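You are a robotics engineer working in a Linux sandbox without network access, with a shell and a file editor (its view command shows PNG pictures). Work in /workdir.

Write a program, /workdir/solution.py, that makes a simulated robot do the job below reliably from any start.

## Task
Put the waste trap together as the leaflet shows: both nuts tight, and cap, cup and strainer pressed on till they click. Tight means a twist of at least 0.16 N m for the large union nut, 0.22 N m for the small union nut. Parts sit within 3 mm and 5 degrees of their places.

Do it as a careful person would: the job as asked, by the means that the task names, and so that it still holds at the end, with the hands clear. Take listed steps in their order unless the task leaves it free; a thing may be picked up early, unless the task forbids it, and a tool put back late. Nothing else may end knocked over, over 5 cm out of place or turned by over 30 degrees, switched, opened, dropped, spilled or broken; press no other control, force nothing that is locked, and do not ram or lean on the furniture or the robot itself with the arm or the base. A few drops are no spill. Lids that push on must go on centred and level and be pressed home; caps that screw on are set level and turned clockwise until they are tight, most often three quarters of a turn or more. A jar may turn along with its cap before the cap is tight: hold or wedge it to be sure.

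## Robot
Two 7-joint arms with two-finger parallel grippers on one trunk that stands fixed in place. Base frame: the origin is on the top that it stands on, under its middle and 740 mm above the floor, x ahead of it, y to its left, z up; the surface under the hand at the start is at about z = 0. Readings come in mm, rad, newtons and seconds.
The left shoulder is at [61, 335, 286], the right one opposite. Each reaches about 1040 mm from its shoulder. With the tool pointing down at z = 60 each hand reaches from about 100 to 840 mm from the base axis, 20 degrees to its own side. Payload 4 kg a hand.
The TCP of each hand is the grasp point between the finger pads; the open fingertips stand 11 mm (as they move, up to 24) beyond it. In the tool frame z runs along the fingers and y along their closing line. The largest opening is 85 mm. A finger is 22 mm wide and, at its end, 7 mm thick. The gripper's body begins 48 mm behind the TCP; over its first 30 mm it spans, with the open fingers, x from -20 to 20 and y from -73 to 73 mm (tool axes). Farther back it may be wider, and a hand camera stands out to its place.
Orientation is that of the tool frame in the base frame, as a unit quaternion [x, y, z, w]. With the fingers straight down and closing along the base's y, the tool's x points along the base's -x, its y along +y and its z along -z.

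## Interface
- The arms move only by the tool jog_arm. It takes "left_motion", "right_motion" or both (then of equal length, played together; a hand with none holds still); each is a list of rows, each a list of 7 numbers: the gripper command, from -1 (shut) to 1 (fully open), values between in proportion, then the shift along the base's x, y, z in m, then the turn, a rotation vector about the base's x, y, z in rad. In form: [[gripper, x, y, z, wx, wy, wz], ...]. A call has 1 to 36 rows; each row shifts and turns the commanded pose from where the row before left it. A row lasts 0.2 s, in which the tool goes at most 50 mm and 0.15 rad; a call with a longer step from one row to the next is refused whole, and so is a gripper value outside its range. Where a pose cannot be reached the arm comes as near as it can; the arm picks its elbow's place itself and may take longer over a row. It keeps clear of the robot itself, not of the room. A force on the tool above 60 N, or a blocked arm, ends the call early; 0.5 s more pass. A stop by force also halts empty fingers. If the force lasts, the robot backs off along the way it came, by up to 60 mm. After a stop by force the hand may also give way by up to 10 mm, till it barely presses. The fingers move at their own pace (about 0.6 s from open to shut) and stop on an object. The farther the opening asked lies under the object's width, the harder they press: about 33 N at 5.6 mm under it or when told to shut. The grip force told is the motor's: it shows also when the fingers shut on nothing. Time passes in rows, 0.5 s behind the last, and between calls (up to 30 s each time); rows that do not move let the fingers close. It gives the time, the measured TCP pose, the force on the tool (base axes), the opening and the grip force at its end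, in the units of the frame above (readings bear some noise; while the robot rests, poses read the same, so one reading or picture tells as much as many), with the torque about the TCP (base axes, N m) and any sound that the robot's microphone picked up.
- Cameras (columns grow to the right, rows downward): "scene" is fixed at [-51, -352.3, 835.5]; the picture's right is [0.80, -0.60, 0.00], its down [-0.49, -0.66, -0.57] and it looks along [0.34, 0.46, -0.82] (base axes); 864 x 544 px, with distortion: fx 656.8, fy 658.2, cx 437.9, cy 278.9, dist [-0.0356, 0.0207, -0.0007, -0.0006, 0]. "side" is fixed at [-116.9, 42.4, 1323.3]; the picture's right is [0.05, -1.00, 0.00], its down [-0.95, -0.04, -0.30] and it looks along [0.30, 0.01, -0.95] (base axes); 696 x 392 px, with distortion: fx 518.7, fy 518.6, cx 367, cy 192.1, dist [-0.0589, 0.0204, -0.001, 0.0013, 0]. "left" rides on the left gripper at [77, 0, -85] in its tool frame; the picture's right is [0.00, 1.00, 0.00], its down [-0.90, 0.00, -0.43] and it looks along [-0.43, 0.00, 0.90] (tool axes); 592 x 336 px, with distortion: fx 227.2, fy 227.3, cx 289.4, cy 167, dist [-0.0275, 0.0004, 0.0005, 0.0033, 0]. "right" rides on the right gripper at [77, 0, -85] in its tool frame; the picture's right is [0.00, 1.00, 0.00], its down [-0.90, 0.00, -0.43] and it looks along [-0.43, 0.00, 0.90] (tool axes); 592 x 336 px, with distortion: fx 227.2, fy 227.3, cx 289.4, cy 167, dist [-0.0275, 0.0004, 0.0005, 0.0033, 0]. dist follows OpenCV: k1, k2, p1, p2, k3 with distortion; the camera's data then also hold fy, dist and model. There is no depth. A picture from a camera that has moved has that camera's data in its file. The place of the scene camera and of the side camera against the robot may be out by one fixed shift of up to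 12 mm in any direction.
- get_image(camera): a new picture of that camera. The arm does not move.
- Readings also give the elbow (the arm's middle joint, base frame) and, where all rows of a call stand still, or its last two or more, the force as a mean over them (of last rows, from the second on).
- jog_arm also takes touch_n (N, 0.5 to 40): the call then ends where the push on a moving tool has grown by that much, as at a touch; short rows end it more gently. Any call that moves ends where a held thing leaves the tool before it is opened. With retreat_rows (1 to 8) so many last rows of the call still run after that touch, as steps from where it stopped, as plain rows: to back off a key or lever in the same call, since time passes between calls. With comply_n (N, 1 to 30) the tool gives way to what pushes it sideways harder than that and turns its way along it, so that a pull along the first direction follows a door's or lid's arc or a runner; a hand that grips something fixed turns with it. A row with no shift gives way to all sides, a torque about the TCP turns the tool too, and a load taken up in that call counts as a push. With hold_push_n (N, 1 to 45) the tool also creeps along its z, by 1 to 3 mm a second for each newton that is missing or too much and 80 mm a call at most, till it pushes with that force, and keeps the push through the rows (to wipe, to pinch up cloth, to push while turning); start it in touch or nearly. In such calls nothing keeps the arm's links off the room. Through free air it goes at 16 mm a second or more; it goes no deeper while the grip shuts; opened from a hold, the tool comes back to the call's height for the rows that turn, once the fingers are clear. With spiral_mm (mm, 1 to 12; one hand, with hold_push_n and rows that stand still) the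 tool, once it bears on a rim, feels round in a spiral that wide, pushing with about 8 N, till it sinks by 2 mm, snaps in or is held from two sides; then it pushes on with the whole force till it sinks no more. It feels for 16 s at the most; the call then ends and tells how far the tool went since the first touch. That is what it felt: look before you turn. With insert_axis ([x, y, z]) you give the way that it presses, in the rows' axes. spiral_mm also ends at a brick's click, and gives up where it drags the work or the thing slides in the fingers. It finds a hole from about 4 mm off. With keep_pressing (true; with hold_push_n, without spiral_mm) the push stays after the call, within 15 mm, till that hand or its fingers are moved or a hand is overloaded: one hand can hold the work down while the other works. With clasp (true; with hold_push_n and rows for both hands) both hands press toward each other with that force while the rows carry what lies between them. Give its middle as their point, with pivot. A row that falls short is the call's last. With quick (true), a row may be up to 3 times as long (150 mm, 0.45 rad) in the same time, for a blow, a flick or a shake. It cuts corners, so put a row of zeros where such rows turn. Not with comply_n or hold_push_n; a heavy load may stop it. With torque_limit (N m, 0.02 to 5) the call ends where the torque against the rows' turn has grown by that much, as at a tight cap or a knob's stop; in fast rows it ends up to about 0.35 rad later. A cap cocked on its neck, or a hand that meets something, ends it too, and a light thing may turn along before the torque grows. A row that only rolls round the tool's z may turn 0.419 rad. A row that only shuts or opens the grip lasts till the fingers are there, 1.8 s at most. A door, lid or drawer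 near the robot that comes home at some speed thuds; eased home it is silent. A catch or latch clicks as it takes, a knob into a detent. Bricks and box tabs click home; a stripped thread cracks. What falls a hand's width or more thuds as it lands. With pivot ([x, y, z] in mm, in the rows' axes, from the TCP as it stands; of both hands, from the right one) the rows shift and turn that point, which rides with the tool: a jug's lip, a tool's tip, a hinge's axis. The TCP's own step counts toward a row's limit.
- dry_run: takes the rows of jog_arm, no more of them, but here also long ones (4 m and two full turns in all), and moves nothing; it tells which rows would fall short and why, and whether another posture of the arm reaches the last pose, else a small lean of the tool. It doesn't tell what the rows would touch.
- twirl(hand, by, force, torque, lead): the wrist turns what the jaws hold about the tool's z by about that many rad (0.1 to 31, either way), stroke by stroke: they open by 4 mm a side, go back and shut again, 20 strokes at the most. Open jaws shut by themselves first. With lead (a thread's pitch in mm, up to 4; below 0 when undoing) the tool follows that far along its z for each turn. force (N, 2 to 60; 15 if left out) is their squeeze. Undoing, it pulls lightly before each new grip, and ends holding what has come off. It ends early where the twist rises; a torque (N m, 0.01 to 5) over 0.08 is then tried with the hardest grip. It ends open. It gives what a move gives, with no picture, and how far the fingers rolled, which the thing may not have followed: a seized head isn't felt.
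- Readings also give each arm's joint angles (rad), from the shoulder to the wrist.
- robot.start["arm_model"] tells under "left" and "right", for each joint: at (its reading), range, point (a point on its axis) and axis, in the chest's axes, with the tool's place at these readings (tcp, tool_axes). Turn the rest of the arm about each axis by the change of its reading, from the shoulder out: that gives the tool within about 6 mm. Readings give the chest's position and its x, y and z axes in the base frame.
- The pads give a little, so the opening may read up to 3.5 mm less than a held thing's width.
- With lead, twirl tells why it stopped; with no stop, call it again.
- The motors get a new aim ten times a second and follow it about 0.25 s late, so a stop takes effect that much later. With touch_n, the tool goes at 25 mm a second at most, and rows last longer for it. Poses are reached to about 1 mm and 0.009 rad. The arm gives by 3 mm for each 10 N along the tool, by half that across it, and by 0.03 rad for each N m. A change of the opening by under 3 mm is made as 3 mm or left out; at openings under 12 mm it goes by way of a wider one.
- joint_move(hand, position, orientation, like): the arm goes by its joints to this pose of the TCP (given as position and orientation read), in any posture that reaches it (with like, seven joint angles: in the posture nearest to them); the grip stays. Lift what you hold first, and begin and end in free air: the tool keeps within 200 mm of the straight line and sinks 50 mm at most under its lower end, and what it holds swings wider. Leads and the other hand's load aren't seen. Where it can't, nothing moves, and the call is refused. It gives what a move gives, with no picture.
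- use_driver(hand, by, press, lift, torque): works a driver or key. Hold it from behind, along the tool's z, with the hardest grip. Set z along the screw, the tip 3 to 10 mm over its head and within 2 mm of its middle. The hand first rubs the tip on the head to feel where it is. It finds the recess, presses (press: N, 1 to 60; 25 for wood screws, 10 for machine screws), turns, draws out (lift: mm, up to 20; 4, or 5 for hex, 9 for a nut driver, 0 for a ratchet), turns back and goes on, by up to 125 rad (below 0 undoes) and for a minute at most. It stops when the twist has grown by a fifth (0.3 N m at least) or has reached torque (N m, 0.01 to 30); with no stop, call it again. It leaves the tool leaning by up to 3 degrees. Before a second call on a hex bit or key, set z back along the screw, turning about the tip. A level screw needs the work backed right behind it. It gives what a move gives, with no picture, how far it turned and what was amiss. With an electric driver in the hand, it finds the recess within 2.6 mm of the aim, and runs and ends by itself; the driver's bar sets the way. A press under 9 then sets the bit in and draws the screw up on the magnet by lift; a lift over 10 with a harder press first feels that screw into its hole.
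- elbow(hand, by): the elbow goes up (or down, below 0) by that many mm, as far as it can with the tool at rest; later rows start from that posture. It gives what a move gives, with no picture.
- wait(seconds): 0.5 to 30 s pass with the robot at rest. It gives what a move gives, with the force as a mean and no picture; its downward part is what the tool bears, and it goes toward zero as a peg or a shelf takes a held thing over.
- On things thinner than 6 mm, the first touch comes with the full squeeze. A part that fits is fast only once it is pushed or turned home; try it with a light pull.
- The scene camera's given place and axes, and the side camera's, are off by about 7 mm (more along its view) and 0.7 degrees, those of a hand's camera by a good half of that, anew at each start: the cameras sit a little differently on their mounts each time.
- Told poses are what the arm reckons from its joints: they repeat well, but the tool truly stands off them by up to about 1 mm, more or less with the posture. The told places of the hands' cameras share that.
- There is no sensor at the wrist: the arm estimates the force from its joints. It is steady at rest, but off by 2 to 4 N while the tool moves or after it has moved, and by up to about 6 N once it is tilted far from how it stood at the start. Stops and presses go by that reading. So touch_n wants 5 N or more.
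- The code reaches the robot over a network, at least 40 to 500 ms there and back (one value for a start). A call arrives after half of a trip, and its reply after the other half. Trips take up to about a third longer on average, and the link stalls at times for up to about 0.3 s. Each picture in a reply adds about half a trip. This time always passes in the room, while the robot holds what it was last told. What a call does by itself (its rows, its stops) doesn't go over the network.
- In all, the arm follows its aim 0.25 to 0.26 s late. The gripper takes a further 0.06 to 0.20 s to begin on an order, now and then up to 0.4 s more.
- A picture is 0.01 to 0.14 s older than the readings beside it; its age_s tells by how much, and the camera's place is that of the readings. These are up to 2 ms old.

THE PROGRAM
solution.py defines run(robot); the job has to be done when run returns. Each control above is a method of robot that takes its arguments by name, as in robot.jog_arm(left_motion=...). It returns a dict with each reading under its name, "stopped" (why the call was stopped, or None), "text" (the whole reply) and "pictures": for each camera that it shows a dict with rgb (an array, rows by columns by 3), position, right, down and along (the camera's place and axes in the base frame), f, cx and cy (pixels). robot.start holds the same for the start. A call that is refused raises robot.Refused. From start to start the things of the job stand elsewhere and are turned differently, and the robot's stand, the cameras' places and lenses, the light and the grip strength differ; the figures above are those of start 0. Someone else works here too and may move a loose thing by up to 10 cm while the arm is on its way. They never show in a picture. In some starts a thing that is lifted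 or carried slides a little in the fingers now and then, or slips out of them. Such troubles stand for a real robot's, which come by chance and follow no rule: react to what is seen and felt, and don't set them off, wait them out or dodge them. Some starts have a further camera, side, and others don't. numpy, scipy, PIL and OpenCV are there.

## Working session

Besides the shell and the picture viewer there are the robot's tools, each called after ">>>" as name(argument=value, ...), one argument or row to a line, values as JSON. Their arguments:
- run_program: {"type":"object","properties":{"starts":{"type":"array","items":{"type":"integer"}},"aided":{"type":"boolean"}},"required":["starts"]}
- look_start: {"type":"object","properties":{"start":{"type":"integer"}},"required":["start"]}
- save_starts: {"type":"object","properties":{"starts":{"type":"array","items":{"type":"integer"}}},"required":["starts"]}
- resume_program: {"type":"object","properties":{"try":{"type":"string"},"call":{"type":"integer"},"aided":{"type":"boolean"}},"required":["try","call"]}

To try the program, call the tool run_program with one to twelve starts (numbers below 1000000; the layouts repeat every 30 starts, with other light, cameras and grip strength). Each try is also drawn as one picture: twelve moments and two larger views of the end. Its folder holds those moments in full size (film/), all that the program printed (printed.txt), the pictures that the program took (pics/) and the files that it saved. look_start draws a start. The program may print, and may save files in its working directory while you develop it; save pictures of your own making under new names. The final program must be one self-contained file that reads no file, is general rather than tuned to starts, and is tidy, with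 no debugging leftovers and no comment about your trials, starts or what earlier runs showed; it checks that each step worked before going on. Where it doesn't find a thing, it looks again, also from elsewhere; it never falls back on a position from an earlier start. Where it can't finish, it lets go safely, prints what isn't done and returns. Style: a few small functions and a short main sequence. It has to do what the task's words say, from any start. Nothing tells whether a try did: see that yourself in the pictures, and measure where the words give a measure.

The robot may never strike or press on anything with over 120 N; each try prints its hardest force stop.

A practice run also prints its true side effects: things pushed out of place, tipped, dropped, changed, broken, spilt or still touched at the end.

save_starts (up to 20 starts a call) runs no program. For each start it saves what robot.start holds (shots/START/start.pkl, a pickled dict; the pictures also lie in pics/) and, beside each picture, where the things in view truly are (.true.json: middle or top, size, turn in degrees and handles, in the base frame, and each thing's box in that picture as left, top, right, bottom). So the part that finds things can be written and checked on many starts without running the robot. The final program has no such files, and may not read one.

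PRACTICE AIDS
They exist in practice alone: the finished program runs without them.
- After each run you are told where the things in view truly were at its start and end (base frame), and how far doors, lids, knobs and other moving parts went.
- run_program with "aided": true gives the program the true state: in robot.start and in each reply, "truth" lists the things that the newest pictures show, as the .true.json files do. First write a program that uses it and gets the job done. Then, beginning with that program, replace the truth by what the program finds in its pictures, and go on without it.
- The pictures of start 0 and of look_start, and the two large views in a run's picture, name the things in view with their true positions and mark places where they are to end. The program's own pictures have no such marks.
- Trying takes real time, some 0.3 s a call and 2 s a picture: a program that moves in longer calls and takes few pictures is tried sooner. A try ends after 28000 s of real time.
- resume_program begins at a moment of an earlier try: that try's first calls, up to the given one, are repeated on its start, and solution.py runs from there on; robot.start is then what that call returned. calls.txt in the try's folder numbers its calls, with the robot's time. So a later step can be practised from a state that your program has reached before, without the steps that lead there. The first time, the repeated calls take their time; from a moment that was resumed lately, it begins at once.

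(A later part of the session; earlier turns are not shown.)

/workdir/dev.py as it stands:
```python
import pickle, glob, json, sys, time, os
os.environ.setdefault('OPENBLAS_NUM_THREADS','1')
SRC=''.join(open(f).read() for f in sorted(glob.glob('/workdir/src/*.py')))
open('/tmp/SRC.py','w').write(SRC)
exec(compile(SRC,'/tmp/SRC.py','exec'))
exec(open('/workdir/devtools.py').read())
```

```bash
cd /workdir && cat src/d_arm.py src/e_scene.py
```

```text
# ---------------------------------------------------------------- moving

class Mishap(Exception):
    """A step went wrong in a way that a fresh look and another try may mend."""

    def __init__(self, what, place=None):
        super().__init__(what)
        self.place = place


def turns_between(first, second):
    return Rotation.from_matrix(second @ np.swapaxes(first, -1, -2)).as_rotvec()


def upright_tool(headings):
    return turn(np.multiply.outer(headings, Z)) @ DOWN


class Arm:
    """One arm. A posture is its bearing, lean, elbow bend and three wrist angles, with the elbow straight up."""
    UPPER, FORE, HAND = 420.8, 314.4, 309.4
    LOW, HIGH = np.array([[-2.4, -1.0, 0.25, -2.3, 0.3, -2.6], [2.4, 1.9, 2.5, 2.3, 1.95, 2.6]])
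    FLIP = np.diag([-1.0, -1.0, 1.0])

    def __init__(self, robot, side, sign):
        self.robot, self.side, self.sign = robot, side, sign
        self.shoulder = np.array([60, 335 * sign, 286])
        self.mount = np.zeros(6)  # how the camera sits off its told place and axes
        self.held, self.hold = None, None  # the held body, in the tool frame, and the grip on it
        self.sounds = []
        self.note(robot.start)
        self.asked = self.opening

    def note(self, reply):
        self.position, self.moment, self.joints = (
            np.array(reply[f'{self.side}_{key}'], float) for key in ('position', 'moment', 'joint angles'))
        self.rotation = Rotation.from_quat(reply[f'{self.side}_orientation']).as_matrix()
        self.opening, self.squeeze = reply[f'{self.side}_opening'], reply[f'{self.side}_gripper_force']
        if reply.get('heard'):
            self.sounds.append(str(reply['heard']))
        return reply

    def call(self, control, **arguments):
        try:
            return self.note(getattr(self.robot, control)(**arguments))
        except self.robot.Refused as refusal:
            raise Mishap(f'the robot refused: {refusal}') from refusal

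    def load(self):
        """The held body in the room."""
        return self.held.carried(self.position, self.rotation)

    def points(self, opening):
        """Points all over the hand and what it holds, in the tool frame."""
        if self.held:
            return np.vstack([hand_points(round(self.opening)), self.held.outline(CAMERA)[0]])
        return hand_points(round(opening))

    def parking(self):
        return np.array([330, 610 * self.sign, 310.0]), upright_tool(self.sign * 2.2)

    def postures(self, positions, rotations):
        wrists = positions - self.HAND * rotations[..., 2] - self.shoulder
        cosines = (norm(wrists) ** 2 - self.UPPER ** 2 - self.FORE ** 2) / (2 * self.UPPER * self.FORE)
        bends = np.clip(np.arccos(np.clip(cosines, -1, 1)), self.LOW[2] - 0.02, self.HIGH[2] + 0.02)
        bearings = np.arctan2(wrists[:, 1], wrists[:, 0])
        leans = angle_between(wrists, Z) - np.arctan2(self.FORE * np.sin(bends), self.UPPER + self.FORE * np.cos(bends))
        forearms = Rotation.from_euler('ZY', np.c_[bearings, leans + bends])
        return np.c_[bearings, leans, bends, (forearms.inv() * Rotation.from_matrix(rotations @ self.FLIP)).as_euler('ZYZ')]

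    def poses(self, postures):
        uppers = Rotation.from_euler('ZY', postures[:, :2])
        forearms = uppers * Rotation.from_rotvec(postures[:, 2:3] * Y)
        rotations = (forearms * Rotation.from_euler('ZYZ', postures[:, 3:])).as_matrix() @ self.FLIP
        return self.shoulder + uppers.apply(self.UPPER * Z) + forearms.apply(self.FORE * Z) + self.HAND * rotations[..., 2], rotations

    def strain(self, positions, rotations):
        """A cost for each pose that grows near the joints' limits and is infinite beyond them."""
        postures = self.postures(positions, rotations)
        room = np.minimum(postures - self.LOW, self.HIGH - postures)
        return np.where(room.min(1) > 0, 0.6 * np.exp(-abs(room) / 0.25).sum(1), np.inf)

    def effort(self, positions, rotations):
        """About how many seconds it takes to get to each pose."""
        changes = self.postures(positions, rotations) - self.postures(self.position[None], self.rotation[None])
        return abs(changes[:, 5]) / 0.7 + norm(positions - self.position) / 200

    def jog(self, shifts, turns, **options):
        """Plays the rows and tells whether a touch ended them."""
        rows = np.c_[np.full(len(shifts), np.clip(self.asked / 42.5 - 1, -1, 1)), np.divide(shifts, 1000), turns].tolist()
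        for first in range(0, len(rows), 36):
            stopped = self.call('jog_arm', **{f'{self.side}_motion': rows[first:first + 36]}, **options)['stopped']
            if stopped and 'left the tool' in stopped and self.held:
                self.held = None
                raise Mishap('it slipped out of the fingers', self.position)
            if stopped and 'left the tool' not in stopped and not options:
                raise Mishap(f'the {self.side} arm was stopped: {stopped}')
            if stopped:
                return True
        return False

    def shift(self, shift, turning=(0, 0, 0), step=20, **options):
        count = int(max(norm(shift) / step, norm(turning) / 0.12)) + 1
        return self.jog([np.divide(shift, count)] * count, [np.divide(turning, count)] * count, **options)

    def settle(self, position, rotation, tolerance=1):
        """Goes straight to a pose nearby and makes good what it falls short by."""
        for _ in range(4):
            shift, turning = position - self.position, turns_between(self.rotation, rotation)
            if norm(shift * [1, 1, 0.4]) > tolerance or norm(turning) > 0.012:
                self.shift(shift * (1 if norm(shift) > 2 else 0.7), turning)
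        self.expect(position, 3)

    def expect(self, position, tolerance):
        if norm((position - self.position) * [1, 1, 0.4]) > tolerance:
            raise Mishap(f'the {self.side} arm fell short of its goal')

    def grip(self, opening):
        self.asked = opening
        self.shift(0 * Z)

    def route(self, position, rotation, height, bulge):
        """Poses that go straight up to a height, across by the joints and bulging away from the trunk, and straight down."""
        def riser(foot, turned):
            return self.postures(np.linspace(foot, [*foot[:2], height], 12), np.tile(turned, (12, 1, 1)))

        up, down = riser(self.position, self.rotation), riser(position, rotation)[::-1]
        up[:, 5] = self.sign * self.joints[6] + wrap(up[:, 5] - self.sign * self.joints[6])
        positions, rotations = self.poses(np.vstack([up, np.linspace(up[-1], down[0], 30), down]))
        positions[12:-12, 0] += bulge * np.sqrt(np.linspace(0, 2, 30) * np.linspace(2, 0, 30))
        return positions, rotations

    def travel(self, position, rotation, bodies, opening=None):
        """Goes to a pose over the bodies, as low as clears them well."""
        self.asked = self.asked if opening is None else opening
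        points, best, most = self.points(max(self.opening, self.asked)), None, 0
        for bulge, lift in lattice([0, 50, 100], np.arange(0, 330, 30)):
            positions, rotations = self.route(position, rotation, max(self.position[2], position[2]) + lift, bulge)
            room = min(gaps(p + points @ r.T, bodies).min() for p, r in zip(positions[13:-13], rotations[13:-13]))
            if room > most + 2:
                best, most = (np.vstack([self.position, positions]), np.vstack([[self.rotation], rotations])), room
            if most > 18:
                break
        if best is None:
            raise Mishap(f'the {self.side} arm finds no clear way')
        self.follow(*best)
        self.expect(position, 25)

    def follow(self, positions, rotations):
        """Follows closely spaced poses, easing in and out."""
        efforts = np.maximum(norm(np.diff(positions, axis=0)) / 40, norm(turns_between(rotations[:-1], rotations[1:])) / 0.14)
        times = np.r_[0, np.cumsum(efforts + 1e-6)]
        paces = np.r_[0, 0.4, np.ones(int(times[-1])), 0.6, 0.2]
        moments = np.minimum(np.cumsum(paces) / paces.sum(), 1) * times[-1]
        places = np.transpose([np.interp(moments, times, column) for column in positions.T])
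        turned = Slerp(times, Rotation.from_matrix(rotations))(moments).as_matrix()
        self.jog(np.diff(places, axis=0), turns_between(turned[:-1], turned[1:]))

    def unfold(self, position, rotation):
        """Goes by the joints into the posture with the elbow straight up."""
        angles = self.postures(position[None], rotation[None])[0] * [-self.sign, 1, 1, self.sign, 1, self.sign]
        self.call('joint_move', hand=self.side, position=position.tolist(), like=np.insert(angles, 2, 0).tolist(),
                  orientation=Rotation.from_matrix(rotation).as_quat().tolist())

    def park(self, bodies):
        """Goes out of the other arm's way and puts the elbow up again if it has swung aside."""
        self.travel(*self.parking(), bodies, 85)
        if abs(self.joints[2]) > 0.4:
            self.unfold(*self.parking())

    def look(self):
        picture = self.robot.get_image(camera=self.side)['pictures'][self.side]
        return View(picture, self.mount, Body(gripper(self.opening), self.position, self.rotation))


# ---------------------------------------------------------------- knowing where things are

SWEEP = [(307, 60, 0), (327, 338, 0.6), (350, 57, 1.6), (424, 113, 3.0), (408, 284, 3.5), (350, 303, 4.7)]
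TABLE = np.array([[110, -500, -8], [610, 540, 104]])


def cheapest(costs, surcharge):
    """The index and total of the cheapest choice. The surcharge is dear to work out, so it is asked only while it can matter."""
    best, least, floor = None, np.inf, 4
    for i in np.argsort(costs):
        if costs[i] + 0.7 * floor >= least:
            break
        extra = surcharge(i)
        floor = min(floor, extra)
        if costs[i] + extra < least:
            best, least = i, costs[i] + extra
    return best, least


class Scene:
    """The arms, and where the things were last seen. The trap's body grows by each part that is done."""

    def __init__(self, robot):
        self.arms = [Arm(robot, 'left', 1), Arm(robot, 'right', -1)]
        self.arm, self.trap, self.props, self.loose, self.done = None, None, [], {}, []

    def seat(self, part):
        return part.at(self.trap.point(part.seat))

    def top(self):
        return max([113] + [part.seat[2] + part.shape.half for part in self.done])

    def things(self, but=None):
        return [self.trap] * bool(self.trap) + self.clutter(but)

    def clutter(self, but=None):
        return self.props + [body for part, body in self.loose.items() if part is not but]

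    def obstacles(self, but=None):
        return [FURNITURE, *self.things(but)]

    def use(self, arm):
        """Parks the arm that was at work, unless it is this one."""
        if self.arm not in (arm, None):
            self.arm.park(self.obstacles())
        self.arm = arm

    def look_round(self, place, count, distance=80, subject=None):
        """Views of a place from well different sides."""
        arm, views = self.arm, []
        headings, pitches, asides, backs = lattice(HEADINGS[::2], [0, -0.5, 0.6], [-35, 0, 60], distance + np.array([0, 40, 100, 160])).T
        rotations = upright_tool(headings) @ turn(pitches[:, None] * Y)
        positions = place - asides[:, None] * rotations[..., 0] - backs[:, None] * rotations[..., 2]
        eyes = positions + rotations @ CAMERA
        costs = norm(eyes - place) / 60 + arm.strain(positions, rotations) + 6 * abs(pitches)
        probes = place + 20 * CIRCLE + 6 * Z

        @lru_cache(None)
        def drawback(i):
            if gaps(positions[i] + arm.points(85) @ rotations[i].T, self.obstacles()).min() < 20:
                return np.inf
            return 5 * hidden(eyes[i], probes, self.things(subject)).mean()

        for _ in range(count):
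            best, _ = cheapest(costs + 0.15 * arm.effort(positions, rotations), drawback)
            if best is None:
                raise Mishap('there is no room to look')
            arm.travel(positions[best], rotations[best], self.obstacles(), None if arm.held else 85)
            views.append(arm.look())
            costs = costs + 5 * np.exp(-angle_between(eyes - place, eyes[best] - place) / 0.45)
        return views

    def sweep(self, arm, shift):
        """Views of an arm's half of the table."""
        self.use(arm)
        for x, y, heading in SWEEP:
            position = np.array([x, arm.sign * y, max(210, self.top() + 60)]) + shift * [1, arm.sign, 1]
            arm.travel(position, upright_tool(arm.sign * heading), self.obstacles(), 85)
            yield arm.look()

    def calibrate(self, views):
        """Finds the trap and, from how it looks from all sides, how the working arm's camera sits."""
        self.trap = find_standing(views, self.trap or TRAP, 'neutral', (14, 74, 106))
        close = [view for x in (0, 100) for view in self.look_round(self.trap.point((x, 0, self.top())), 2, 45)]
        own = [view for view in views + close if view.mount is self.arm.mount]
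        for _ in range(2):
            self.trap, quality = refine(own, self.trap, STANDING, [4, 4, 0.04, 3, 3, 7, 0.01, 0.01, 0.01], self.clutter(), self.arm.mount)
        if quality < 0.35:
            self.arm.mount[:] = 0
            raise Mishap('the trap does not show clearly')

    def survey(self, shift=0 * Z):
        """Looks over the whole table with both arms."""
        views, self.loose = [], {}
        for arm in sorted(self.arms, key=lambda each: each is not self.arm):
            views += self.sweep(arm, shift)
            if not arm.mount.any():
                self.calibrate(views)
        self.track_trap(views)
        board = refine(views, find_standing(views, BOARD, 'green', (7,)), STANDING, [4, 4, 0.02], [self.trap])[0]
        leaflet = refine(views, find_standing(views, LEAFLET, 'neutral', (2,)), STANDING, [6, 8, 0.02], [self.trap])[0]
        self.props = [board if board.rotation[0, 0] > 0 else board.moved(0, np.pi * Z), leaflet]
        self.update(views, *TABLE)

    def search(self, place):
        """Looks afresh at what lies round a place."""
        views = self.look_round(np.r_[place[:2], 20], 6, 170)
        self.track_trap(views)
        self.update(views, *np.clip(np.r_[place[:2], 0] + np.outer([-170, 170], [1, 1, 1]), *TABLE))

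    def update(self, views, low, high):
        found = find_parts(views, [part for part in PARTS if part not in self.done], low, high,
                           [self.trap, self.props[1]], [self.trap, *self.props])
        self.loose.update(found)

    def fit_trap(self, views, trap, others):
        """The best fit of the trap, from where it is taken to be or, if that fits poorly, from places round about."""
        fits = [refine(views, trap, STANDING, [3, 3, 0.04], others)]
        if fits[0][1] < 0.36:
            for x, yaw in lattice([0, 100], [-0.2, -0.1, 0.1, 0.2]):
                start = trap.moved(trap.rotation @ (X - turn(yaw * Z) @ X) * x, yaw * Z)
                fits.append(refine(views, start, STANDING, [6, 6, 0.04], others))
            fits.append(refine(views, max(fits, key=lambda fit: fit[1])[0], STANDING, [3, 3, 0.04], others))
        return max(fits, key=lambda fit: fit[1])

    def track_trap(self, views, others=()):
        """Follows the trap's small shifts, and looks for it again if it isn't where it was."""
        trap, quality = self.fit_trap(views, self.trap, [*others, *self.clutter()])
        if quality < 0.28:
            views = self.look_round(self.trap.point((45, 0, 60)), 5, self.top() + 30)
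            trap, quality = self.fit_trap(views, find_standing(views, self.trap, 'neutral', (14, 74, 106)), [])
        if quality < 0.28:
            raise Mishap('the trap does not show clearly')
        self.trap = trap

    def track_rim(self, view, tube, others):
        """Takes the trap to stand under the rim of a tube, which can lean in its socket."""
        seat, rim = self.seat(tube), tube.shape.half * Z
        body, quality = refine([view], seat, np.c_[np.cross([X, Y], rim), [X, Y]], [0.025, 0.025],
                               [TRAP.at(self.trap.centre, self.trap.rotation), *others])
        if quality > 0.4:
            self.trap = self.trap.moved((body.point(rim) - seat.point(rim)) * [1, 1, 0])

    def confirm(self, part, views, doubt=False):
        """Measures a loose part again in close views, the last of which has to show it by itself."""
        others, known = self.things(part), self.loose[part]
        body, quality = refine_part(views, part, known, others, (3, 3, 2, 0.08, 0.08))
        if doubt:
            level = body.centre[2] - part.depth(body.axis)[()]
            fits = poses_near(part, body.centre, level + np.array([-3, 0, 3]), views, others)
            fits += [refine_part(views, part, part.at(body.centre, axis), others) for axis in part.ways(body.axis)[1:]]
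            body, _ = max([(body, quality + 0.04), *fits], key=lambda fit: fit[1])
        if agreement(views[-1:], body, others) < 0.25 or not doubt and body.axis @ known.axis < 0.9:
            raise Mishap('it does not lie as it was seen')
        self.loose[part] = part.settled(body)

    def inspect(self, part):
        """Looks for the part on the trap, and notes where it is. A fit that sinks into the trap has only found the trap's edges."""
        views = self.look_round(self.seat(part).centre, 3, 60, part)
        self.loose.pop(part, None)
        self.track_trap(views, [self.seat(part)])
        seat = self.seat(part)

        def worth(fit):
            return fit[1] * (fit[0].centre[2] > part.seat[2] - 3)

        fit = refine_part(views, part, seat, self.things(), (1.5, 1.5, 3, 0.06, 0.06))
        if worth(fit) < 0.4:
            levels = np.arange(part.seat[2] - part.shape.half, self.top() + 4, 3)
            fit = max([(fit[0], fit[1] + 0.04), *poses_near(part, seat.centre, levels, views, self.things())], key=worth)
        if worth(fit) > 0.35:
            self.loose[part] = part.settled(fit[0])

    def offset(self, part):
        """How far a part is beside its seat, above it, and tilted."""
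        body = self.loose[part]
        shift = body.centre - self.seat(part).centre
        return norm(shift[:2]), shift[2], angle_between(body.axis, Z)

    def finish(self, part):
        del self.loose[part]
        self.done.append(part)
        self.trap = Body([solid(part.shape, part.seat), *self.trap.solids], self.trap.centre, self.trap.rotation, self.trap.seen + 1)
```

```bash
cd /workdir && cat src/f_plan.py src/g_job.py
```

```text
# ---------------------------------------------------------------- choosing how to hold and to place

Grasp = namedtuple('Grasp', 'cost arm grip position rotation opening')
APPROACH = 55  # how far back along the fingers a grasp begins
SLACK = 10  # how much wider than a part the fingers open to let it go
REGRASP = 20  # the cost of setting a part down to take it anew


def crowding(points, bodies):
    """A cost that grows as the points come near the bodies' solids and is infinite where they touch."""
    nearest = gaps(points, bodies)
    return 2 * np.exp(-nearest / 4).sum() if nearest.min() > 0.6 else np.inf


def swept(position, rotation, opening):
    """The points that the hand passes on its way down and along its fingers to a pose."""
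    way = [-back * rotation[:, 2] + up * Z for back, up in ((0, 0), (12, 0), (30, 0), (APPROACH, 0), (APPROACH, 40), (0, 40))]
    return (position + np.array(way)[:, None] + hand_points(round(opening)) @ rotation.T).reshape(-1, 3)


def holding(held, centre, tilt=0):
    """Tool poses, one for each heading, that put a held body's centre there and give it that tilt."""
    rotations = upright_tool(HEADINGS)
    axes = rotations @ held.axis
    rotations = turn(swing(axes, np.sin(tilt) * unit(axes * [1, 1, 0]) + np.cos(tilt) * Z)) @ rotations
    return centre - rotations @ held.centre, rotations


def best_pose(arm, positions, rotations, opening, bodies, rise=APPROACH):
    """The pose that suits the arm best and that the open hand can reach and leave, as (cost, position, rotation)."""
    costs = (arm.strain(positions, rotations) + arm.strain(positions + rise * Z, rotations)
             + 0.05 * arm.effort(positions, rotations) + np.where(rotations[:, 2, 2] < -0.45, 0, np.inf))
    best, cost = cheapest(costs, lambda i: crowding(swept(positions[i], rotations[i], opening), bodies))
    return cost, positions[best or 0], rotations[best or 0]


def hover_height(scene, part):
    """How far above its seat a part is held while it is lined up."""
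    return scene.top() + 22 + part.shape.half - part.seat[2]


def plan_placing(scene, arm, part, held):
    return best_pose(arm, *holding(held, scene.seat(part).centre + part.travel * Z), part.grip.width + SLACK,
                     scene.obstacles(part), hover_height(scene, part))


def plan_sighting(scene, part, position, rotation):
    """A place near the one over the seat from which the camera sees the seat past the hand and its load."""
    arm, ahead = scene.arm, unit(rotation[:, 0] * [1, 1, 0])
    probes = scene.seat(part).centre + (part.travel - part.shape.half) * Z + part.shape.radius * CIRCLE
    probes[:, 2] = np.maximum(probes[:, 2], 113)
    places = position + lattice([0, -25, -50], [0, -30, 30]) @ [ahead, np.cross(Z, ahead)]

    def drawback(i):
        if gaps(places[i] + arm.points(0) @ rotation.T, scene.obstacles()).min() < 10:
            return np.inf
        hand = [Body(gripper(arm.opening), places[i], rotation), arm.held.carried(places[i], rotation)]
        return 4 * hidden(places[i] + rotation @ CAMERA, probes, hand).mean()

    costs = norm(places - position) / 50 + arm.strain(places, np.tile(rotation, (len(places), 1, 1)))
    return places[np.argmin([cost + drawback(i) for i, cost in enumerate(costs)])]


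def grasp_poses(part, grip, body):
    """Tool poses all round a part, with their openings and what speaks against them."""
    spins, pitches, walls, depths, slacks = lattice(
        HEADINGS, grip.pitches, sorted({grip.wall, -grip.wall}), [1, 0.55] if grip.beyond else [1], [16, 8]).T
    level = unit(np.cross(Z, body.axis) + 1e-6 * Y)
    rotations = np.c_[np.cross(level, body.axis), level, body.axis] @ upright_tool(spins) @ turn(pitches[:, None] * Y)
    corners = 0 * spins if grip.beyond else 11 * np.sign(pitches)
    offsets = np.c_[corners, walls, grip.beyond * depths - fingertip(grip.width)]
    positions = body.centre + (grip.height - part.shape.half) * body.axis + np.einsum('nij,nj->ni', rotations, offsets)
    slants = angle_between(rotations[..., 2], -Z)
    costs = (4 * abs(pitches) + 1.5 * slants + 3 * abs(rotations[:, 2, 1]) + 3 * (1 - depths) + (16 - slacks) / 8
             + np.where(slants < 1, 0, np.inf))
    return positions, rotations, grip.span + slacks, costs


def grasps_with(scene, part, grip, body):
    """For each arm, the best way to take a part that lies so with that grip."""
    others = scene.obstacles(part)
    positions, rotations, openings, costs = grasp_poses(part, grip, body)

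    @lru_cache(None)
    def placing(arm, centre, axis):
        detour = REGRASP + 15 * max(0, np.arccos(-axis[2]) - 1)
        return min(detour, plan_placing(scene, arm, part, part.at(centre, np.array(axis)))[0] if grip is part.grip else np.inf)

    def surcharge(arm, i):
        position, rotation = positions[i], rotations[i]
        coming = swept(position, rotation, openings[i])
        near, shut = (position + hand_points(round(width + 4)) @ rotation.T for width in (grip.span, grip.width))
        cost = crowding(np.vstack([coming, shut]), others) + 0.3 * crowding(np.vstack([coming, near]), [body])
        centre, axis = (body.centre - position) @ rotation, body.axis @ rotation
        return cost if cost == np.inf else cost + placing(arm, tuple(centre.round()), tuple(axis.round(2)))

    for arm in scene.arms:
        reach = arm.strain(positions, rotations) + arm.strain(positions - APPROACH * rotations[..., 2], rotations)
        change = 1.5 * (arm is not scene.arm) + 0.05 * arm.effort(positions, rotations)
        best, cost = cheapest(costs + reach + change, lambda i: surcharge(arm, i))
        if best is not None:
            yield Grasp(cost, arm, grip, positions[best], rotations[best], openings[best])


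def best_grasp(scene, part, body):
    """The best way to take a part, if at all possible so that it can go straight onto the trap, or None."""
    grasps = list(grasps_with(scene, part, part.grip, body))
    if part.spare and all(grasp.cost > REGRASP for grasp in grasps):
        grasps += grasps_with(scene, part, part.spare, body)
    return min(grasps, key=lambda grasp: grasp.cost, default=None)


def plan_grasp(scene, part):
    grasp = best_grasp(scene, part, scene.loose[part])
    if grasp is None:
        raise Mishap('the fingers find no room round it')
    return grasp


def free_spots(scene, part):
    """Level spots for a part on the board or the table, the roomy and near ones first."""
    spots, rim = [], (part.shape.reach + 12) * CIRCLE
    for spot in lattice(np.arange(230, 460, 28.), np.arange(-330, 360, 28.), LEVELS[:2]):
        if ((scene.props[0].distance(spot * [1, 1, 0] + rim + 4 * Z) < 0) == (spot[2] > 0)).all():
            room = gaps(spot + rim + 20 * Z, scene.things(part)).min()
            spots += [(norm(spot - scene.arm.position) / 4 - min(room, 80), spot)] * int(room > 15)
    return [spot for _, spot in sorted(spots, key=lambda each: each[0])]


def plan_parking(scene, part):
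    """Where to set the held part down so that it can best be taken again, as the tool's pose and the part's.

    It goes upright if the hand allows, else so tilted that it falls upright, else on its side.
    """
    arm, spots, choices = scene.arm, free_spots(scene, part), []
    for tilt in [0, 0.5, np.pi / 2] if part.shape.half < part.shape.radius else [0, np.pi / 2]:
        for spot in spots:
            centre = spot + part.depth([0, 0, np.cos(tilt)]) * Z
            cost, position, rotation = best_pose(arm, *holding(arm.held, centre, tilt), arm.hold.span + SLACK, scene.obstacles(part))
            if cost < 6:
                body = arm.held.carried(position, rotation) if tilt > 1 else part.at(spot + part.shape.half * Z)
                grasp = best_grasp(scene, part, body)
                choices.append((cost + (grasp.cost if grasp else 99), position, rotation, body))
                if len(choices) > 9 or grasp and grasp.cost < REGRASP:
                    break
        if choices:
            return min(choices, key=lambda choice: choice[0])[1:]
    raise Mishap('there is no free spot to set it down')


# ---------------------------------------------------------------- the steps

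TRIES = 10


def pick_up(scene, part):
    scene.use(plan_grasp(scene, part).arm)
    views = scene.look_round(scene.loose[part].centre, 2 if scene.loose[part].axis[2] > 0.7 else 4, 70, part)
    scene.confirm(part, views, doubt=True)
    (_, arm, grip, position, rotation, opening), planned = plan_grasp(scene, part), scene.loose[part]
    held = planned.seen_from(position, rotation)
    scene.use(arm)
    arm.travel(position - APPROACH * rotation[:, 2], rotation, scene.obstacles(), opening)
    scene.confirm(part, views + [arm.look()])
    position = position + scene.loose[part].centre - planned.centre
    arm.settle(position - APPROACH * rotation[:, 2], rotation)
    arm.shift(position - arm.position, step=5, touch_n=7)
    if norm(position - arm.position) > 3:
        raise Mishap('the fingers met something on their way')
    if part is GASKET:
        arm.shift(-6 * Z, step=1.2, touch_n=6)
    arm.grip(0)
    if abs(arm.opening - grip.width) > min(4, grip.width / 2):
        raise Mishap('the fingers did not close on it')
    del scene.loose[part]
    arm.held, arm.hold = held.moved((position - arm.position)[2] * rotation[2]), grip
    arm.shift(25 * Z, step=10)


def let_go(arm):
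    opening = arm.hold.span + SLACK if arm.held else arm.opening + SLACK * (arm.squeeze > 5)
    arm.held = None
    arm.grip(opening)
    arm.shift(-30 * arm.rotation[:, 2])


def set_down(scene, part):
    arm = scene.arm
    position, rotation, body = plan_parking(scene, part)
    arm.travel(position + 30 * Z, rotation, scene.obstacles())
    arm.shift(position - 8 * Z - arm.position, step=4, touch_n=5)
    scene.loose[part] = body
    let_go(arm)


def measure_load(arm, part, view):
    """Measures how the part lies in the fingers, which keep it from rolling unless they hold it by its wall."""
    twists = np.kron(np.eye(2), arm.rotation.T)[:5]
    spread = [0.8, 0.8, 0.6, 0.06, 0.06] if part in RINGS else [2, 0.8, 2, 1e-4, 0.06]
    if part is RED:  # half hidden by a finger, whose edges mislead
        view, twists, spread = view.reddened(), np.eye(6)[:5], [2, 2, 0.6, 0.04, 0.04]
    near, near_quality = refine([view], arm.load(), twists, spread, search=False)
    body, quality = refine([view], arm.load(), twists, spread)
    if max(quality, near_quality) < 0.22:
        raise Mishap('it does not lie in the fingers as it should')
    body = body if quality > near_quality + 0.04 else near
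    arm.held = body.seen_from(arm.position, arm.rotation)


def line_up(scene, part, rotation):
    """Brings the held part upright over its seat, by views that show both."""
    arm = scene.arm

    def hover():
        return scene.seat(part).centre + hover_height(scene, part) * Z - rotation @ arm.held.centre

    for _ in range(4):
        expected = hover()
        arm.travel(plan_sighting(scene, part, expected, rotation), rotation, scene.obstacles())
        view = arm.look()
        measure_load(arm, part, view)
        scene.track_trap([view], [arm.load()])
        if part in SEALED:
            scene.track_rim(view, SEALED[part], [arm.load()])
        tilt = swing(arm.load().axis, Z)
        rotation = turn(tilt * (norm(tilt) > 0.035)) @ arm.rotation
        if norm((hover() - expected)[:2]) < 5 and norm(tilt) < 0.1:
            return arm.settle(hover(), rotation)
    raise Mishap('it does not line up with its seat')


def lower(scene, part):
    """Lowers the held part to where it rests. Where it is held up, it is nudged and then feels round for the way."""
    arm = scene.arm

    def held_up(step, force):
        rest = part.seat[2] + part.travel
        arm.shift((rest - 3 - arm.load().centre[2]) * Z, step=step, touch_n=force)
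        return arm.load().centre[2] > rest + 5

    if held_up(5, 6) and held_up(2, 8):
        arm.jog([0 * Z] * 2, [0 * Z] * 2, hold_push_n=10, spiral_mm=4, insert_axis=[0, 0, -1])
        if held_up(5, 6):
            raise Mishap('it does not go on')
        scene.trap = scene.trap.moved((arm.load().centre - scene.seat(part).centre) * [1, 1, 0])


def hook_on(scene, part):
    """Slips a ring over its tube like a button through its hole: one side first, which then guides the rest on."""
    arm, bore = scene.arm, part.shape.profile[0, 0]
    centre, pull = scene.seat(part).centre + part.travel * Z, -1 if part is RED else -1.7

    def pose(side, beyond, above, tilt):
        """The tool's pose that dips the ring toward a side, with the edge of its bore there that far from the rim."""
        lip, tilted = bore * side - part.shape.half * Z, turn(tilt * np.cross(Z, side))
        rotation = turn(swing(arm.load().axis, tilted @ Z)) @ arm.rotation
        return centre + lip + beyond * side + above * Z - tilted @ lip - rotation @ arm.held.centre, rotation

    sides = unit(np.outer([1, -1], arm.rotation[:, 0] * [1, 1, 0]))
    side = sides[arm.strain(*map(np.array, zip(*[pose(side, 0, 0, 0.34) for side in sides]))).argmin()]
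    for stage in (2.5, 6, 0.34), (2.5, -4, 0.34), (pull, -4, 0.34), (pull, -4, 0.08):
        position, rotation = pose(side, *stage)
        arm.shift(position - arm.position, turns_between(arm.rotation, rotation), step=2)
    position, rotation = pose(side, pull, -9, 0.03)
    arm.shift(position - arm.position, turns_between(arm.rotation, rotation), step=2, touch_n=5)


def put_on(scene, part):
    """Takes the held part to the trap, or sets it down for a better grasp. Tells whether it is on the trap."""
    arm = scene.arm
    cost, _, rotation = plan_placing(scene, arm, part, arm.held)
    if cost == np.inf or arm.hold is not part.grip:
        set_down(scene, part)
        return False
    line_up(scene, part, rotation)
    arm.sounds.clear()
    (hook_on if part in SEALED else lower)(scene, part)
    scene.loose[part] = arm.load()
    let_go(arm)
    return True


def reach_down(scene, part, opening, tips, clear=False):
    """Brings the upright hand down the part's axis until the fingertips are at that height or, unless the way has to be clear, touch.

    Returns the pose that it came from.
    """
    arm = scene.arm
    goal = np.r_[scene.seat(part).centre[:2], tips + fingertip(opening)]
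    rise = max(scene.top(), scene.loose[part].centre[2] + part.shape.reach) + 12 - tips
    cost, position, rotation = best_pose(arm, np.tile(goal, (len(HEADINGS), 1)), upright_tool(HEADINGS), opening,
                                         [FURNITURE, *scene.clutter(part)], rise)
    if cost == np.inf:
        raise Mishap('the hand cannot get over it')
    arm.travel(position + rise * Z, rotation, scene.obstacles(), opening)
    arm.settle(position + rise * Z, rotation)
    arm.shift(-rise * Z, step=5, touch_n=6)
    if clear and arm.position[2] > goal[2] + 4:
        raise Mishap('the fingers met something on their way')
    return position + rise * Z, rotation


def press(scene, part):
    """Pushes the part home with the fingertips. Tells whether it has clicked, if it is to.

    A ring that is jammed askew on its tube's rim is first tamped flush with it.
    """
    arm, bottom = scene.arm, part.seat[2] - part.shape.half
    jammed = part in SEALED and scene.offset(part)[1] > part.travel - 12
    for opening, height in [(part.push[0] - 10, part.travel)] * int(jammed) + [part.push]:
        above = reach_down(scene, part, opening, bottom + height - 1)
        arm.jog([0 * Z] * 10, [0 * Z] * 10, hold_push_n=34 if part in CLICKING else 8)
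        if part in SEALED:
            arm.grip(2 * part.shape.radius + SLACK)
        arm.settle(*above, tolerance=2)
    return part not in CLICKING or any('snap' in sound or 'click' in sound for sound in arm.sounds)


def proof_twist(arm, torque):
    """Twists what is between the fingers clockwise. Returns the torque that it bore, as the change on letting go."""
    opening = arm.opening
    arm.grip(0)
    arm.jog([0 * Z] * 20, [-0.006 * Z] * 20, torque_limit=torque)
    loaded = arm.moment[2]
    arm.grip(opening)
    return abs(loaded - arm.moment[2])


def screw(scene, part):
    """Turns the nut clockwise. Tells whether it has come tight."""
    arm, grip, torque = scene.arm, part.grip, part.twist + 0.13
    bottom = scene.loose[part].centre[2] - part.shape.half
    above, _ = reach_down(scene, part, grip.width + SLACK, bottom + grip.height - grip.beyond + 1, clear=True)
    tight = any('torque asked' in arm.call('twirl', hand=arm.side, by=15, force=15, torque=torque, lead=2.5)['text']
                for _ in range(2))
    if tight:
        proof_twist(arm, torque)
    arm.shift(above - arm.position)
    return tight


def square_up(scene, part):
    """Centres the gasket, so that it drops over the cup's lip, by nipping it and the equally wide cup both ways."""
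    arm, width = scene.arm, 2 * part.shape.radius
    above, _ = reach_down(scene, part, width + SLACK, part.seat[2] - 10, clear=True)
    for last in False, True:
        arm.grip(width - 2)
        arm.grip(width + SLACK)
        if not last:
            arm.shift(0 * Z, np.sign(arm.sign * arm.joints[6] + 1e-6) * np.pi / 2 * Z)
    arm.shift(above - arm.position)
    return True


def engaged(scene, part):
    """Whether the part is so far onto its place that pushing or turning takes it home."""
    beside, above, tilt = scene.offset(part)
    if part in SEALED:
        return beside < 5 and above < part.travel + 3 and tilt < 0.6
    return beside < 4 and above < 9 and tilt < 0.12


def seated(scene, part):
    beside, above, tilt = scene.offset(part)
    return np.hypot(beside, above - 0.5) < 2.8 and tilt < 0.085


def advance(scene, part, afresh):
    """Takes a part as far toward its seat as it goes in one try. Tubes and sealing rings mostly drop home by themselves."""
    if afresh:
        pick_up(scene, part)
        if not put_on(scene, part):
            return
    drive_home = screw if part in NUTS else square_up if part is GASKET else press
    fast = afresh and part in (*SEALED, *SEALED.values()) or drive_home(scene, part)
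    scene.inspect(part)
    if part not in scene.loose:
        raise Mishap('it does not show on the trap', scene.seat(part).centre)
    if fast and seated(scene, part):
        scene.finish(part)


def in_the_way(scene, part):
    """A loose part that has to be set aside before this one can be taken, or None."""
    if not best_grasp(scene, part, scene.loose[part]):
        for other, body in sorted(scene.loose.items(), key=lambda each: norm(each[1].centre - scene.loose[part].centre))[1:]:
            if norm(body.centre - scene.loose[part].centre) < 120 and best_grasp(scene, other, body):
                return other
    return None


def recover(scene, part, mishap):
    """Frees the hand and looks for the part afresh: on the trap, where things went wrong, and all over the table."""
    arm = scene.arm
    if arm.held:
        arm.shift(max(0, scene.seat(part).centre[2] + hover_height(scene, part) - arm.load().centre[2]) * Z)
        set_down(scene, part)
        return
    let_go(arm)
    if abs(arm.joints[2]) > 0.8:
        arm.shift(max(0, scene.top() + 140 - arm.position[2]) * Z)
        arm.unfold(arm.position, arm.rotation)
    place = scene.loose.pop(part).centre if part in scene.loose else mishap.place
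    if place is None or norm((place - scene.seat(part).centre)[:2]) < 45:
        scene.inspect(part)
    if place is not None and part not in scene.loose:
        scene.search(place)
    if part not in scene.loose:
        scene.survey(RANDOM.uniform([-40, -40, 0], [0, 80, 60]))


def install(scene, part):
    """Tries until the part is home. One that a further push has not moved on is taken off and put on anew."""
    mishap, handled, afresh = None, part, True
    for _ in range(TRIES):
        try:
            if mishap:
                recover(scene, handled, mishap)
            mishap, handled = None, part
            if part not in scene.loose:
                raise Mishap('it is nowhere to be seen')
            afresh = not engaged(scene, part) or not (afresh or part in NUTS)
            handled = afresh and in_the_way(scene, part) or part
            if handled is part:
                advance(scene, part, afresh)
            else:
                pick_up(scene, handled)
                set_down(scene, handled)
        except Mishap as trouble:
            mishap = trouble
            print(f'{handled.name}: {mishap}')
        if part in scene.done:
            return True
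    return False


def prepare(scene):
    """Unfolds the arms and finds the things. Tells whether that has worked."""
    for attempt in range(4):
        try:
            for arm in scene.arms:
                arm.unfold(*arm.parking())
            scene.survey(RANDOM.uniform([-40, -40, 0], [0, 80, 60]) * (attempt > 0))
            return True
        except Mishap as mishap:
            print(f'first look: {mishap}')
    return False


def withdraw(scene):
    """Lowers what is still held until it rests, lets it go, and takes the hand away."""
    arm = scene.arm
    try:
        if arm and arm.held:
            arm.shift(-arm.load().centre[2] * Z, step=5, touch_n=6)
            let_go(arm)
        scene.use(None)
    except Mishap as mishap:
        print(f'the hand is not parked: {mishap}')


def run(robot):
    scene = Scene(robot)
    finished = prepare(scene) and all(install(scene, part) for part in PARTS)
    withdraw(scene)
    print('The trap is assembled.' if finished else 'Not done: ' + ', '.join(part.name for part in PARTS if part not in scene.done))
```

```bash
cd /workdir && cat hooks.py batch.py wrapper.py lg lgp sm ed.py; ls; ls runs 2>/dev/null | tail -30
```

```text
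import functools, traceback, inspect as _inspect
_LOG=open('log.txt','w',buffering=1); _PK=open('views.pkl','wb'); _S=dict(t=0,stack=[],n=0,truth={},scene=None,part=None,calls=0)
def log(*a): print(f"{_S['t']:6.1f}",' '*len(_S['stack']),*a,file=_LOG)
def _fmt(x):
    if isinstance(x,Part): return NAME[x]
    if isinstance(x,Body): return f'<{x.centre.round(1)} t{tiltof(x)}>'
    if isinstance(x,Grasp): return f'G({x.arm.side} {x.position.round(1)} slant {np.degrees(angle_between(x.rotation[:,2],-Z)):.0f} open {x.opening:.0f} span {x.grip.span} h {x.grip.height} cost {x.cost:.1f} {x.arm.postures(x.position[None],x.rotation[None])[0]})'
    if isinstance(x,(tuple,)): return '('+', '.join(map(_fmt,x))+')'
    if isinstance(x,(float,np.floating)): return f'{x:.2f}'
    if isinstance(x,(bool,np.bool_,int,str)): return str(x)
    if isinstance(x,np.ndarray) and x.size<=9: return str(x.round(1).ravel())
    if isinstance(x,dict): return '{'+', '.join(f'{_fmt(k)}:{_fmt(v)}' for k,v in x.items())+'}'
    return ''
def _save(sc,part):
    pose=lambda b:(b.centre,b.rotation)
    pickle.dump(dict(trap=pose(sc.trap),props=[pose(b) for b in sc.props],loose={NAME[p]:pose(b) for p,b in sc.loose.items()},done=[NAME[p] for p in sc.done],mounts=[a.mount for a in sc.arms],arm=sc.arms.index(sc.arm)),open(f'state_{NAME[part]}.pkl','wb'))
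def restore(robot,run,name):
    d=pickle.load(open(f'/workdir/runs/{run}/state_{name}.pkl','rb')); robot.start=robot.wait(seconds=0.5); sc=Scene(robot)
    sc.trap=TRAP.at(*d['trap']); sc.props=[B.at(*x) for B,x in zip((BOARD,LEAFLET),d['props'])]; sc.arm=sc.arms[d['arm']]
    for a,m in zip(sc.arms,d['mounts']): a.mount[:]=m
    for n in d['done']: sc.loose[SHORT[n]]=0; sc.finish(SHORT[n])
    sc.loose={SHORT[n]:SHORT[n].model.at(*x) for n,x in d['loose'].items()}
    return sc
def resume(robot,run,name,last='strainer'):
    sc=restore(robot,run,name)
    for p in PARTS[PARTS.index(SHORT[name]):PARTS.index(SHORT[last])+1]:
        if not install(sc,p): break
    sc.use(None); print('done',[NAME[p] for p in sc.done])
def _wrap(f,name,enter=True):
    @functools.wraps(f)
    def g(*a,**k):
        for x in a:
            if isinstance(x,Scene): _S['scene']=x
            if isinstance(x,Part) and name=='install': _S['part']=x; _save(_S['scene'],x)
        if enter: log('>',name,*[s for s in map(_fmt,a) if s],f"[call {_S['calls']}]")
        _S['stack'].append(name)
        try: r=f(*a,**k)
        except Mishap as e: _S['stack'].pop(); log('!',name,e.args[0]); raise
        _S['stack'].pop()
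        if _fmt(r): log('<',name,_fmt(r))
        return r
    return g
for _n in 'install advance recover pick_up put_on set_down line_up lower hook_on press screw square_up proof_twist'.split():
    if _n in globals(): globals()[_n]=_wrap(globals()[_n],_n)
for _n in 'plan_grasp find_parts in_the_way agreement plan_parking seated engaged'.split():
    if _n in globals(): globals()[_n]=_wrap(globals()[_n],_n,False)
for _n in 'survey search calibrate confirm inspect track_trap track_rim'.split(): setattr(Scene,_n,_wrap(getattr(Scene,_n),_n))
Scene.offset=_wrap(Scene.offset,'offset',False)
_refine=refine
def refine(views,body,twists,spread,others=(),mount=None,search=True):
    r,q=_refine(views,body,twists,spread,others,mount,search)
    if 'find_parts' not in _S['stack'] and 'agreement' not in _S['stack']:
        log(f'refine v{[v.n for v in views][-4:]} solids {len(body.solids)} {_fmt(r)} d{(r.centre-body.centre).round(1)} rot{np.degrees(turns_between(body.rotation,r.rotation)).round(1)} q {q:.2f}','' if mount is None else mount*[1,1,1,57,57,57])
        pickle.dump(('fit',[v.n for v in views],list(_S['stack']),_S['part'] and NAME[_S['part']],len(body.solids),r.centre,r.rotation,q),_PK); _PK.flush()
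    return r,q
_note=Arm.note
def _note2(self,reply):
    _note(self,reply); _S['t']=reply['time_s']; _S['reply']=reply; _S['calls']+=reply['time_s']>0
    if reply['time_s']>0 and not reply.get('pictures'):
        extra=[l[:160] for l in reply['text'].split('\n') if not l.startswith(('left_','right_','time_s','chest','left joints','right joints','truth','stops so far'))]
        log('.',self.side[0],self.position,'f',np.array(reply[self.side+'_ft_force']),'mz',self.moment[2],'w',self.opening,self.squeeze,'q3 %.1f q7 %.1f'%(self.joints[2],self.joints[6]),extra or '')
    return reply
Arm.note=_note2
_look=Arm.look
def _look2(self):
    rb=self.robot
    class P:
        def get_image(_,**k): _S['reply']=rb.get_image(**k); _S['calls']+=1; return _S['reply']
    self.robot=P(); v=_look(self); self.robot=rb; v.n=_S['n']; _S['n']+=1; r=_S['reply']; T={t['name']:t for t in r.get('truth',[])}; _S['truth'].update(T)
    pickle.dump(('view',dict(n=v.n,tag=list(_S['stack']),part=_S['part'] and NAME[_S['part']],side=self.side,pic=r['pictures'][self.side],P=self.position,R=self.rotation,w=self.opening,truth=T,mount=self.mount.copy())),_PK); _PK.flush()
    t=_S['part'] and T.get(_S['part'].name); tr=T.get('bottle trap')
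    log('view',v.n,t and (t['centre'],t['tilt']) or '',tr and ('trap',true_trap(tr).centre.round(1),tr['yaw']) or '')
    return v
Arm.look=_look2
_run=run
def run(robot):
    t=time.time()
    try: (globals().get('experiment') or _run)(robot)
    except Exception: log(traceback.format_exc()); print(traceback.format_exc()[-500:])
    print('sim',_S['t'],'real',round(time.time()-t),'cpu',round(time.process_time()),'views',_S['n'])
exec(open('/workdir/dev.py').read().replace("/tmp/SRC.py","SRC.py"))
exec(open('/workdir/hooks.py').read())
TRIES=6
def experiment(robot):
    scene = Scene(robot)
    for arm in scene.arms: arm.unfold(*arm.parking())
    scene.survey()
    NEED={RED:HOSE,SMALL_NUT:RED,CAP:SMALL_NUT,BLUE:PIPE,LARGE_NUT:BLUE,CUP:LARGE_NUT,GASKET:CUP,STRAINER:GASKET}
    for part in PARTS:
        if part in NEED and NEED[part] not in scene.done: continue
        if not install(scene, part) and scene.arm.held: break
    scene.use(None)
    print('not done:', [NAME[part] for part in PARTS if part not in scene.done])
exec(open('/workdir/dev.py').read().replace("/tmp/SRC.py","SRC.py"))
exec(open('/workdir/hooks.py').read())
#!/bin/bash
# lg RUN FROM TO
awk -v a=$2 -v b=$3 '$1+0>=a && $1+0<=b' runs/$1/log.txt | sed "s/('trap', array(\(.*\)), \(.*\))/T\1 \2/; s/  */ /g; s/the force on the tool changed by as much as was asked/TOUCH/; s/the commanded pose is now the measured one/SYNC/" | cut -c1-${4:-190}
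#!/bin/bash
# lgp RUN PART [lines] [width]
awk -v p="> install $2 " 'index($0,"> install ")&&f{exit} index($0,p){f=1} f' runs/$1/log.txt | sed "s/('trap', array(\(.*\)), \(.*\))/T\1 \2/; s/  */ /g; s/the force on the tool changed by as much as was asked/TOUCH/; s/the commanded pose is now the measured one/SYNC/; s/; the commanded pose now lies on the row's line, as far along as the tool got//; s/ q3 [-0-9.]* q7 [-0-9.]*//; s/stopped in row/row/; s/ (left hand)//; s/ (right hand)//" | cut -c1-${4:-170} | head -${3:-1000}
#!/bin/bash
# sm RUN PART: condensed
./lgp $1 $2 2000 ${4:-150} | grep -E "plan_grasp G|! |view|plan_parking|offset|find_parts|> (press|screw|hook_on|lower|search|survey|inspect)|left the tool|heard|Traceback" | awk '/ view /{k=$4 $5 $6 $7; if(k==p) next; p=k; sub(/ T\[.*/,"")} {print}' | grep -vE "! (advance|pick_up|put_on)" | head -${3:-60}
def sub(p,*pairs):
    s=open(p).read()
    for a,b in pairs:
        assert a in s,(p,a)
        s=s.replace(a,b)
    open(p,'w').write(s)
__pycache__
batch.py
bench.py
col.py
dev.py
devtools.py
dims.py
e1.py
e2.py
ed.py
hooks.py
kin.py
lg
lgp
lib0.py
lib1.py
lib2.py
m1.py
m2.py
m3.py
meas.py
parts.pkl
pics
pl1.py
pl2.py
q.py
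queue.txt
runs
scene.pkl
shots
show.py
sm
solution.py
src
st1.py
start0
t1.py
t10.py
t11.py
t12.py
t13.py
t14.py
t15.py
t16.py
t17.py
t18.py
t19.py
t2.py
t20.py
t21.py
t22.py
t23.py
t24.py
t25.py
t26.py
t3.py
t4.py
t5.py
t6.py
t7.py
t8.py
t9.py
truth0.json
v
vw.py
wrapper.py
040_start38
040_start47
040_start48
040_start60
041_start38
042_start48
043_start63
043_start67
043_start68
043_start69
043_start70
043_start71
043_start73
043_start77
043_start80
043_start85
043_start87
043_start89
044_start102
044_start107
044_start115
044_start119
044_start91
044_start92
044_start93
044_start94
044_start95
044_start96
044_start97
044_start99
```

```bash
cd /workdir && cat dev.py; cat vw.py; cat t26.py | head -80; cat runs/044_start93/printed.txt
```

```text
import pickle, glob, json, sys, time, os
os.environ.setdefault('OPENBLAS_NUM_THREADS','1')
SRC=''.join(open(f).read() for f in sorted(glob.glob('/workdir/src/*.py')))
open('/tmp/SRC.py','w').write(SRC)
exec(compile(SRC,'/tmp/SRC.py','exec'))
exec(open('/workdir/devtools.py').read())
from dev import *
def read(run):
    f=open(f'/workdir/runs/{run}/views.pkl','rb'); V={}; F=[]; M={'left':np.zeros(6),'right':np.zeros(6)}
    while True:
        try: x=pickle.load(f)
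        except Exception: break
        if x[0]=='fit': F.append(x[1:]); continue
        d=x[1]; V[d['n']]=d; M[d['side']][:]=d['mount']
    class L(dict):
        def __missing__(s,n):
            d=V[n]; v=View(d['pic'],M[d['side']],Body(gripper(d['w']),d['P'],d['R'])); v.__dict__.update(n=n,tag=d['tag'],part=d['part'],truth=d['truth'],side=d['side'],w=d['w']); return v
    return L(),V,F
if __name__=='__main__':
    L,V,F=read(sys.argv[1]); ims=[]
    for n in map(int,sys.argv[2:]):
        v=L[n]; B=[]
        for ns,st,part,k,c,R,q in F:
            if n in ns and k==1 and part and 'survey' not in st: B=[SHORT[part].model.at(c,R)]
        ims.append(draw(v,B,box=(146,20,300,260),z=1.7)); cv2.putText(ims[-1],str(n),(5,20),0,.7,(0,255,255),2)
    sheet(ims,min(3,len(ims)))
from dev import *
a,b=[pickle.load(open(f'/tmp/r{i}.pkl','rb')) for i in (0,1)]
for k in list(SHORT)[2:]:
    r=a.get(k,[])+b.get(k,[]); S=np.array([x[2] for x in r]); Ld=np.array([x[3] for x in r]); ok=norm(Ld[:,0,:3])<3.3
    S=S[ok]; Ld=Ld[ok]; l=np.where((Ld[:,3,3]>Ld[:,2,3]+0.06)[:,None],Ld[:,3,:2],Ld[:,2,:2]); sh=norm(S[:,1,:2]-S[:,0,:2])
    out=[]
    for g,q in (0,0),(2.5,0.35),(3.5,0.35),(9,.5),(9,0):
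        s=np.where(((sh<g)&(S[:,1,3]>q))[:,None],S[:,1,:2],S[:,0,:2]); e=norm(l-s); out.append(f'{np.sqrt((e**2).mean()):.2f}/{e.max():.1f}')
    print(k,*out,'shifts',[(round(x,1),round(y,2)) for x,y in zip(sh,S[:,1,3]) if x>1.8])
sink strainer: it does not go on
sink strainer: it does not go on
sink strainer: it does not go on
sink strainer: it does not go on
sink strainer: it does not go on
sink strainer: it does not go on
not done: ['strainer']
sim 1275.0 real 2874 cpu 203 views 122
```

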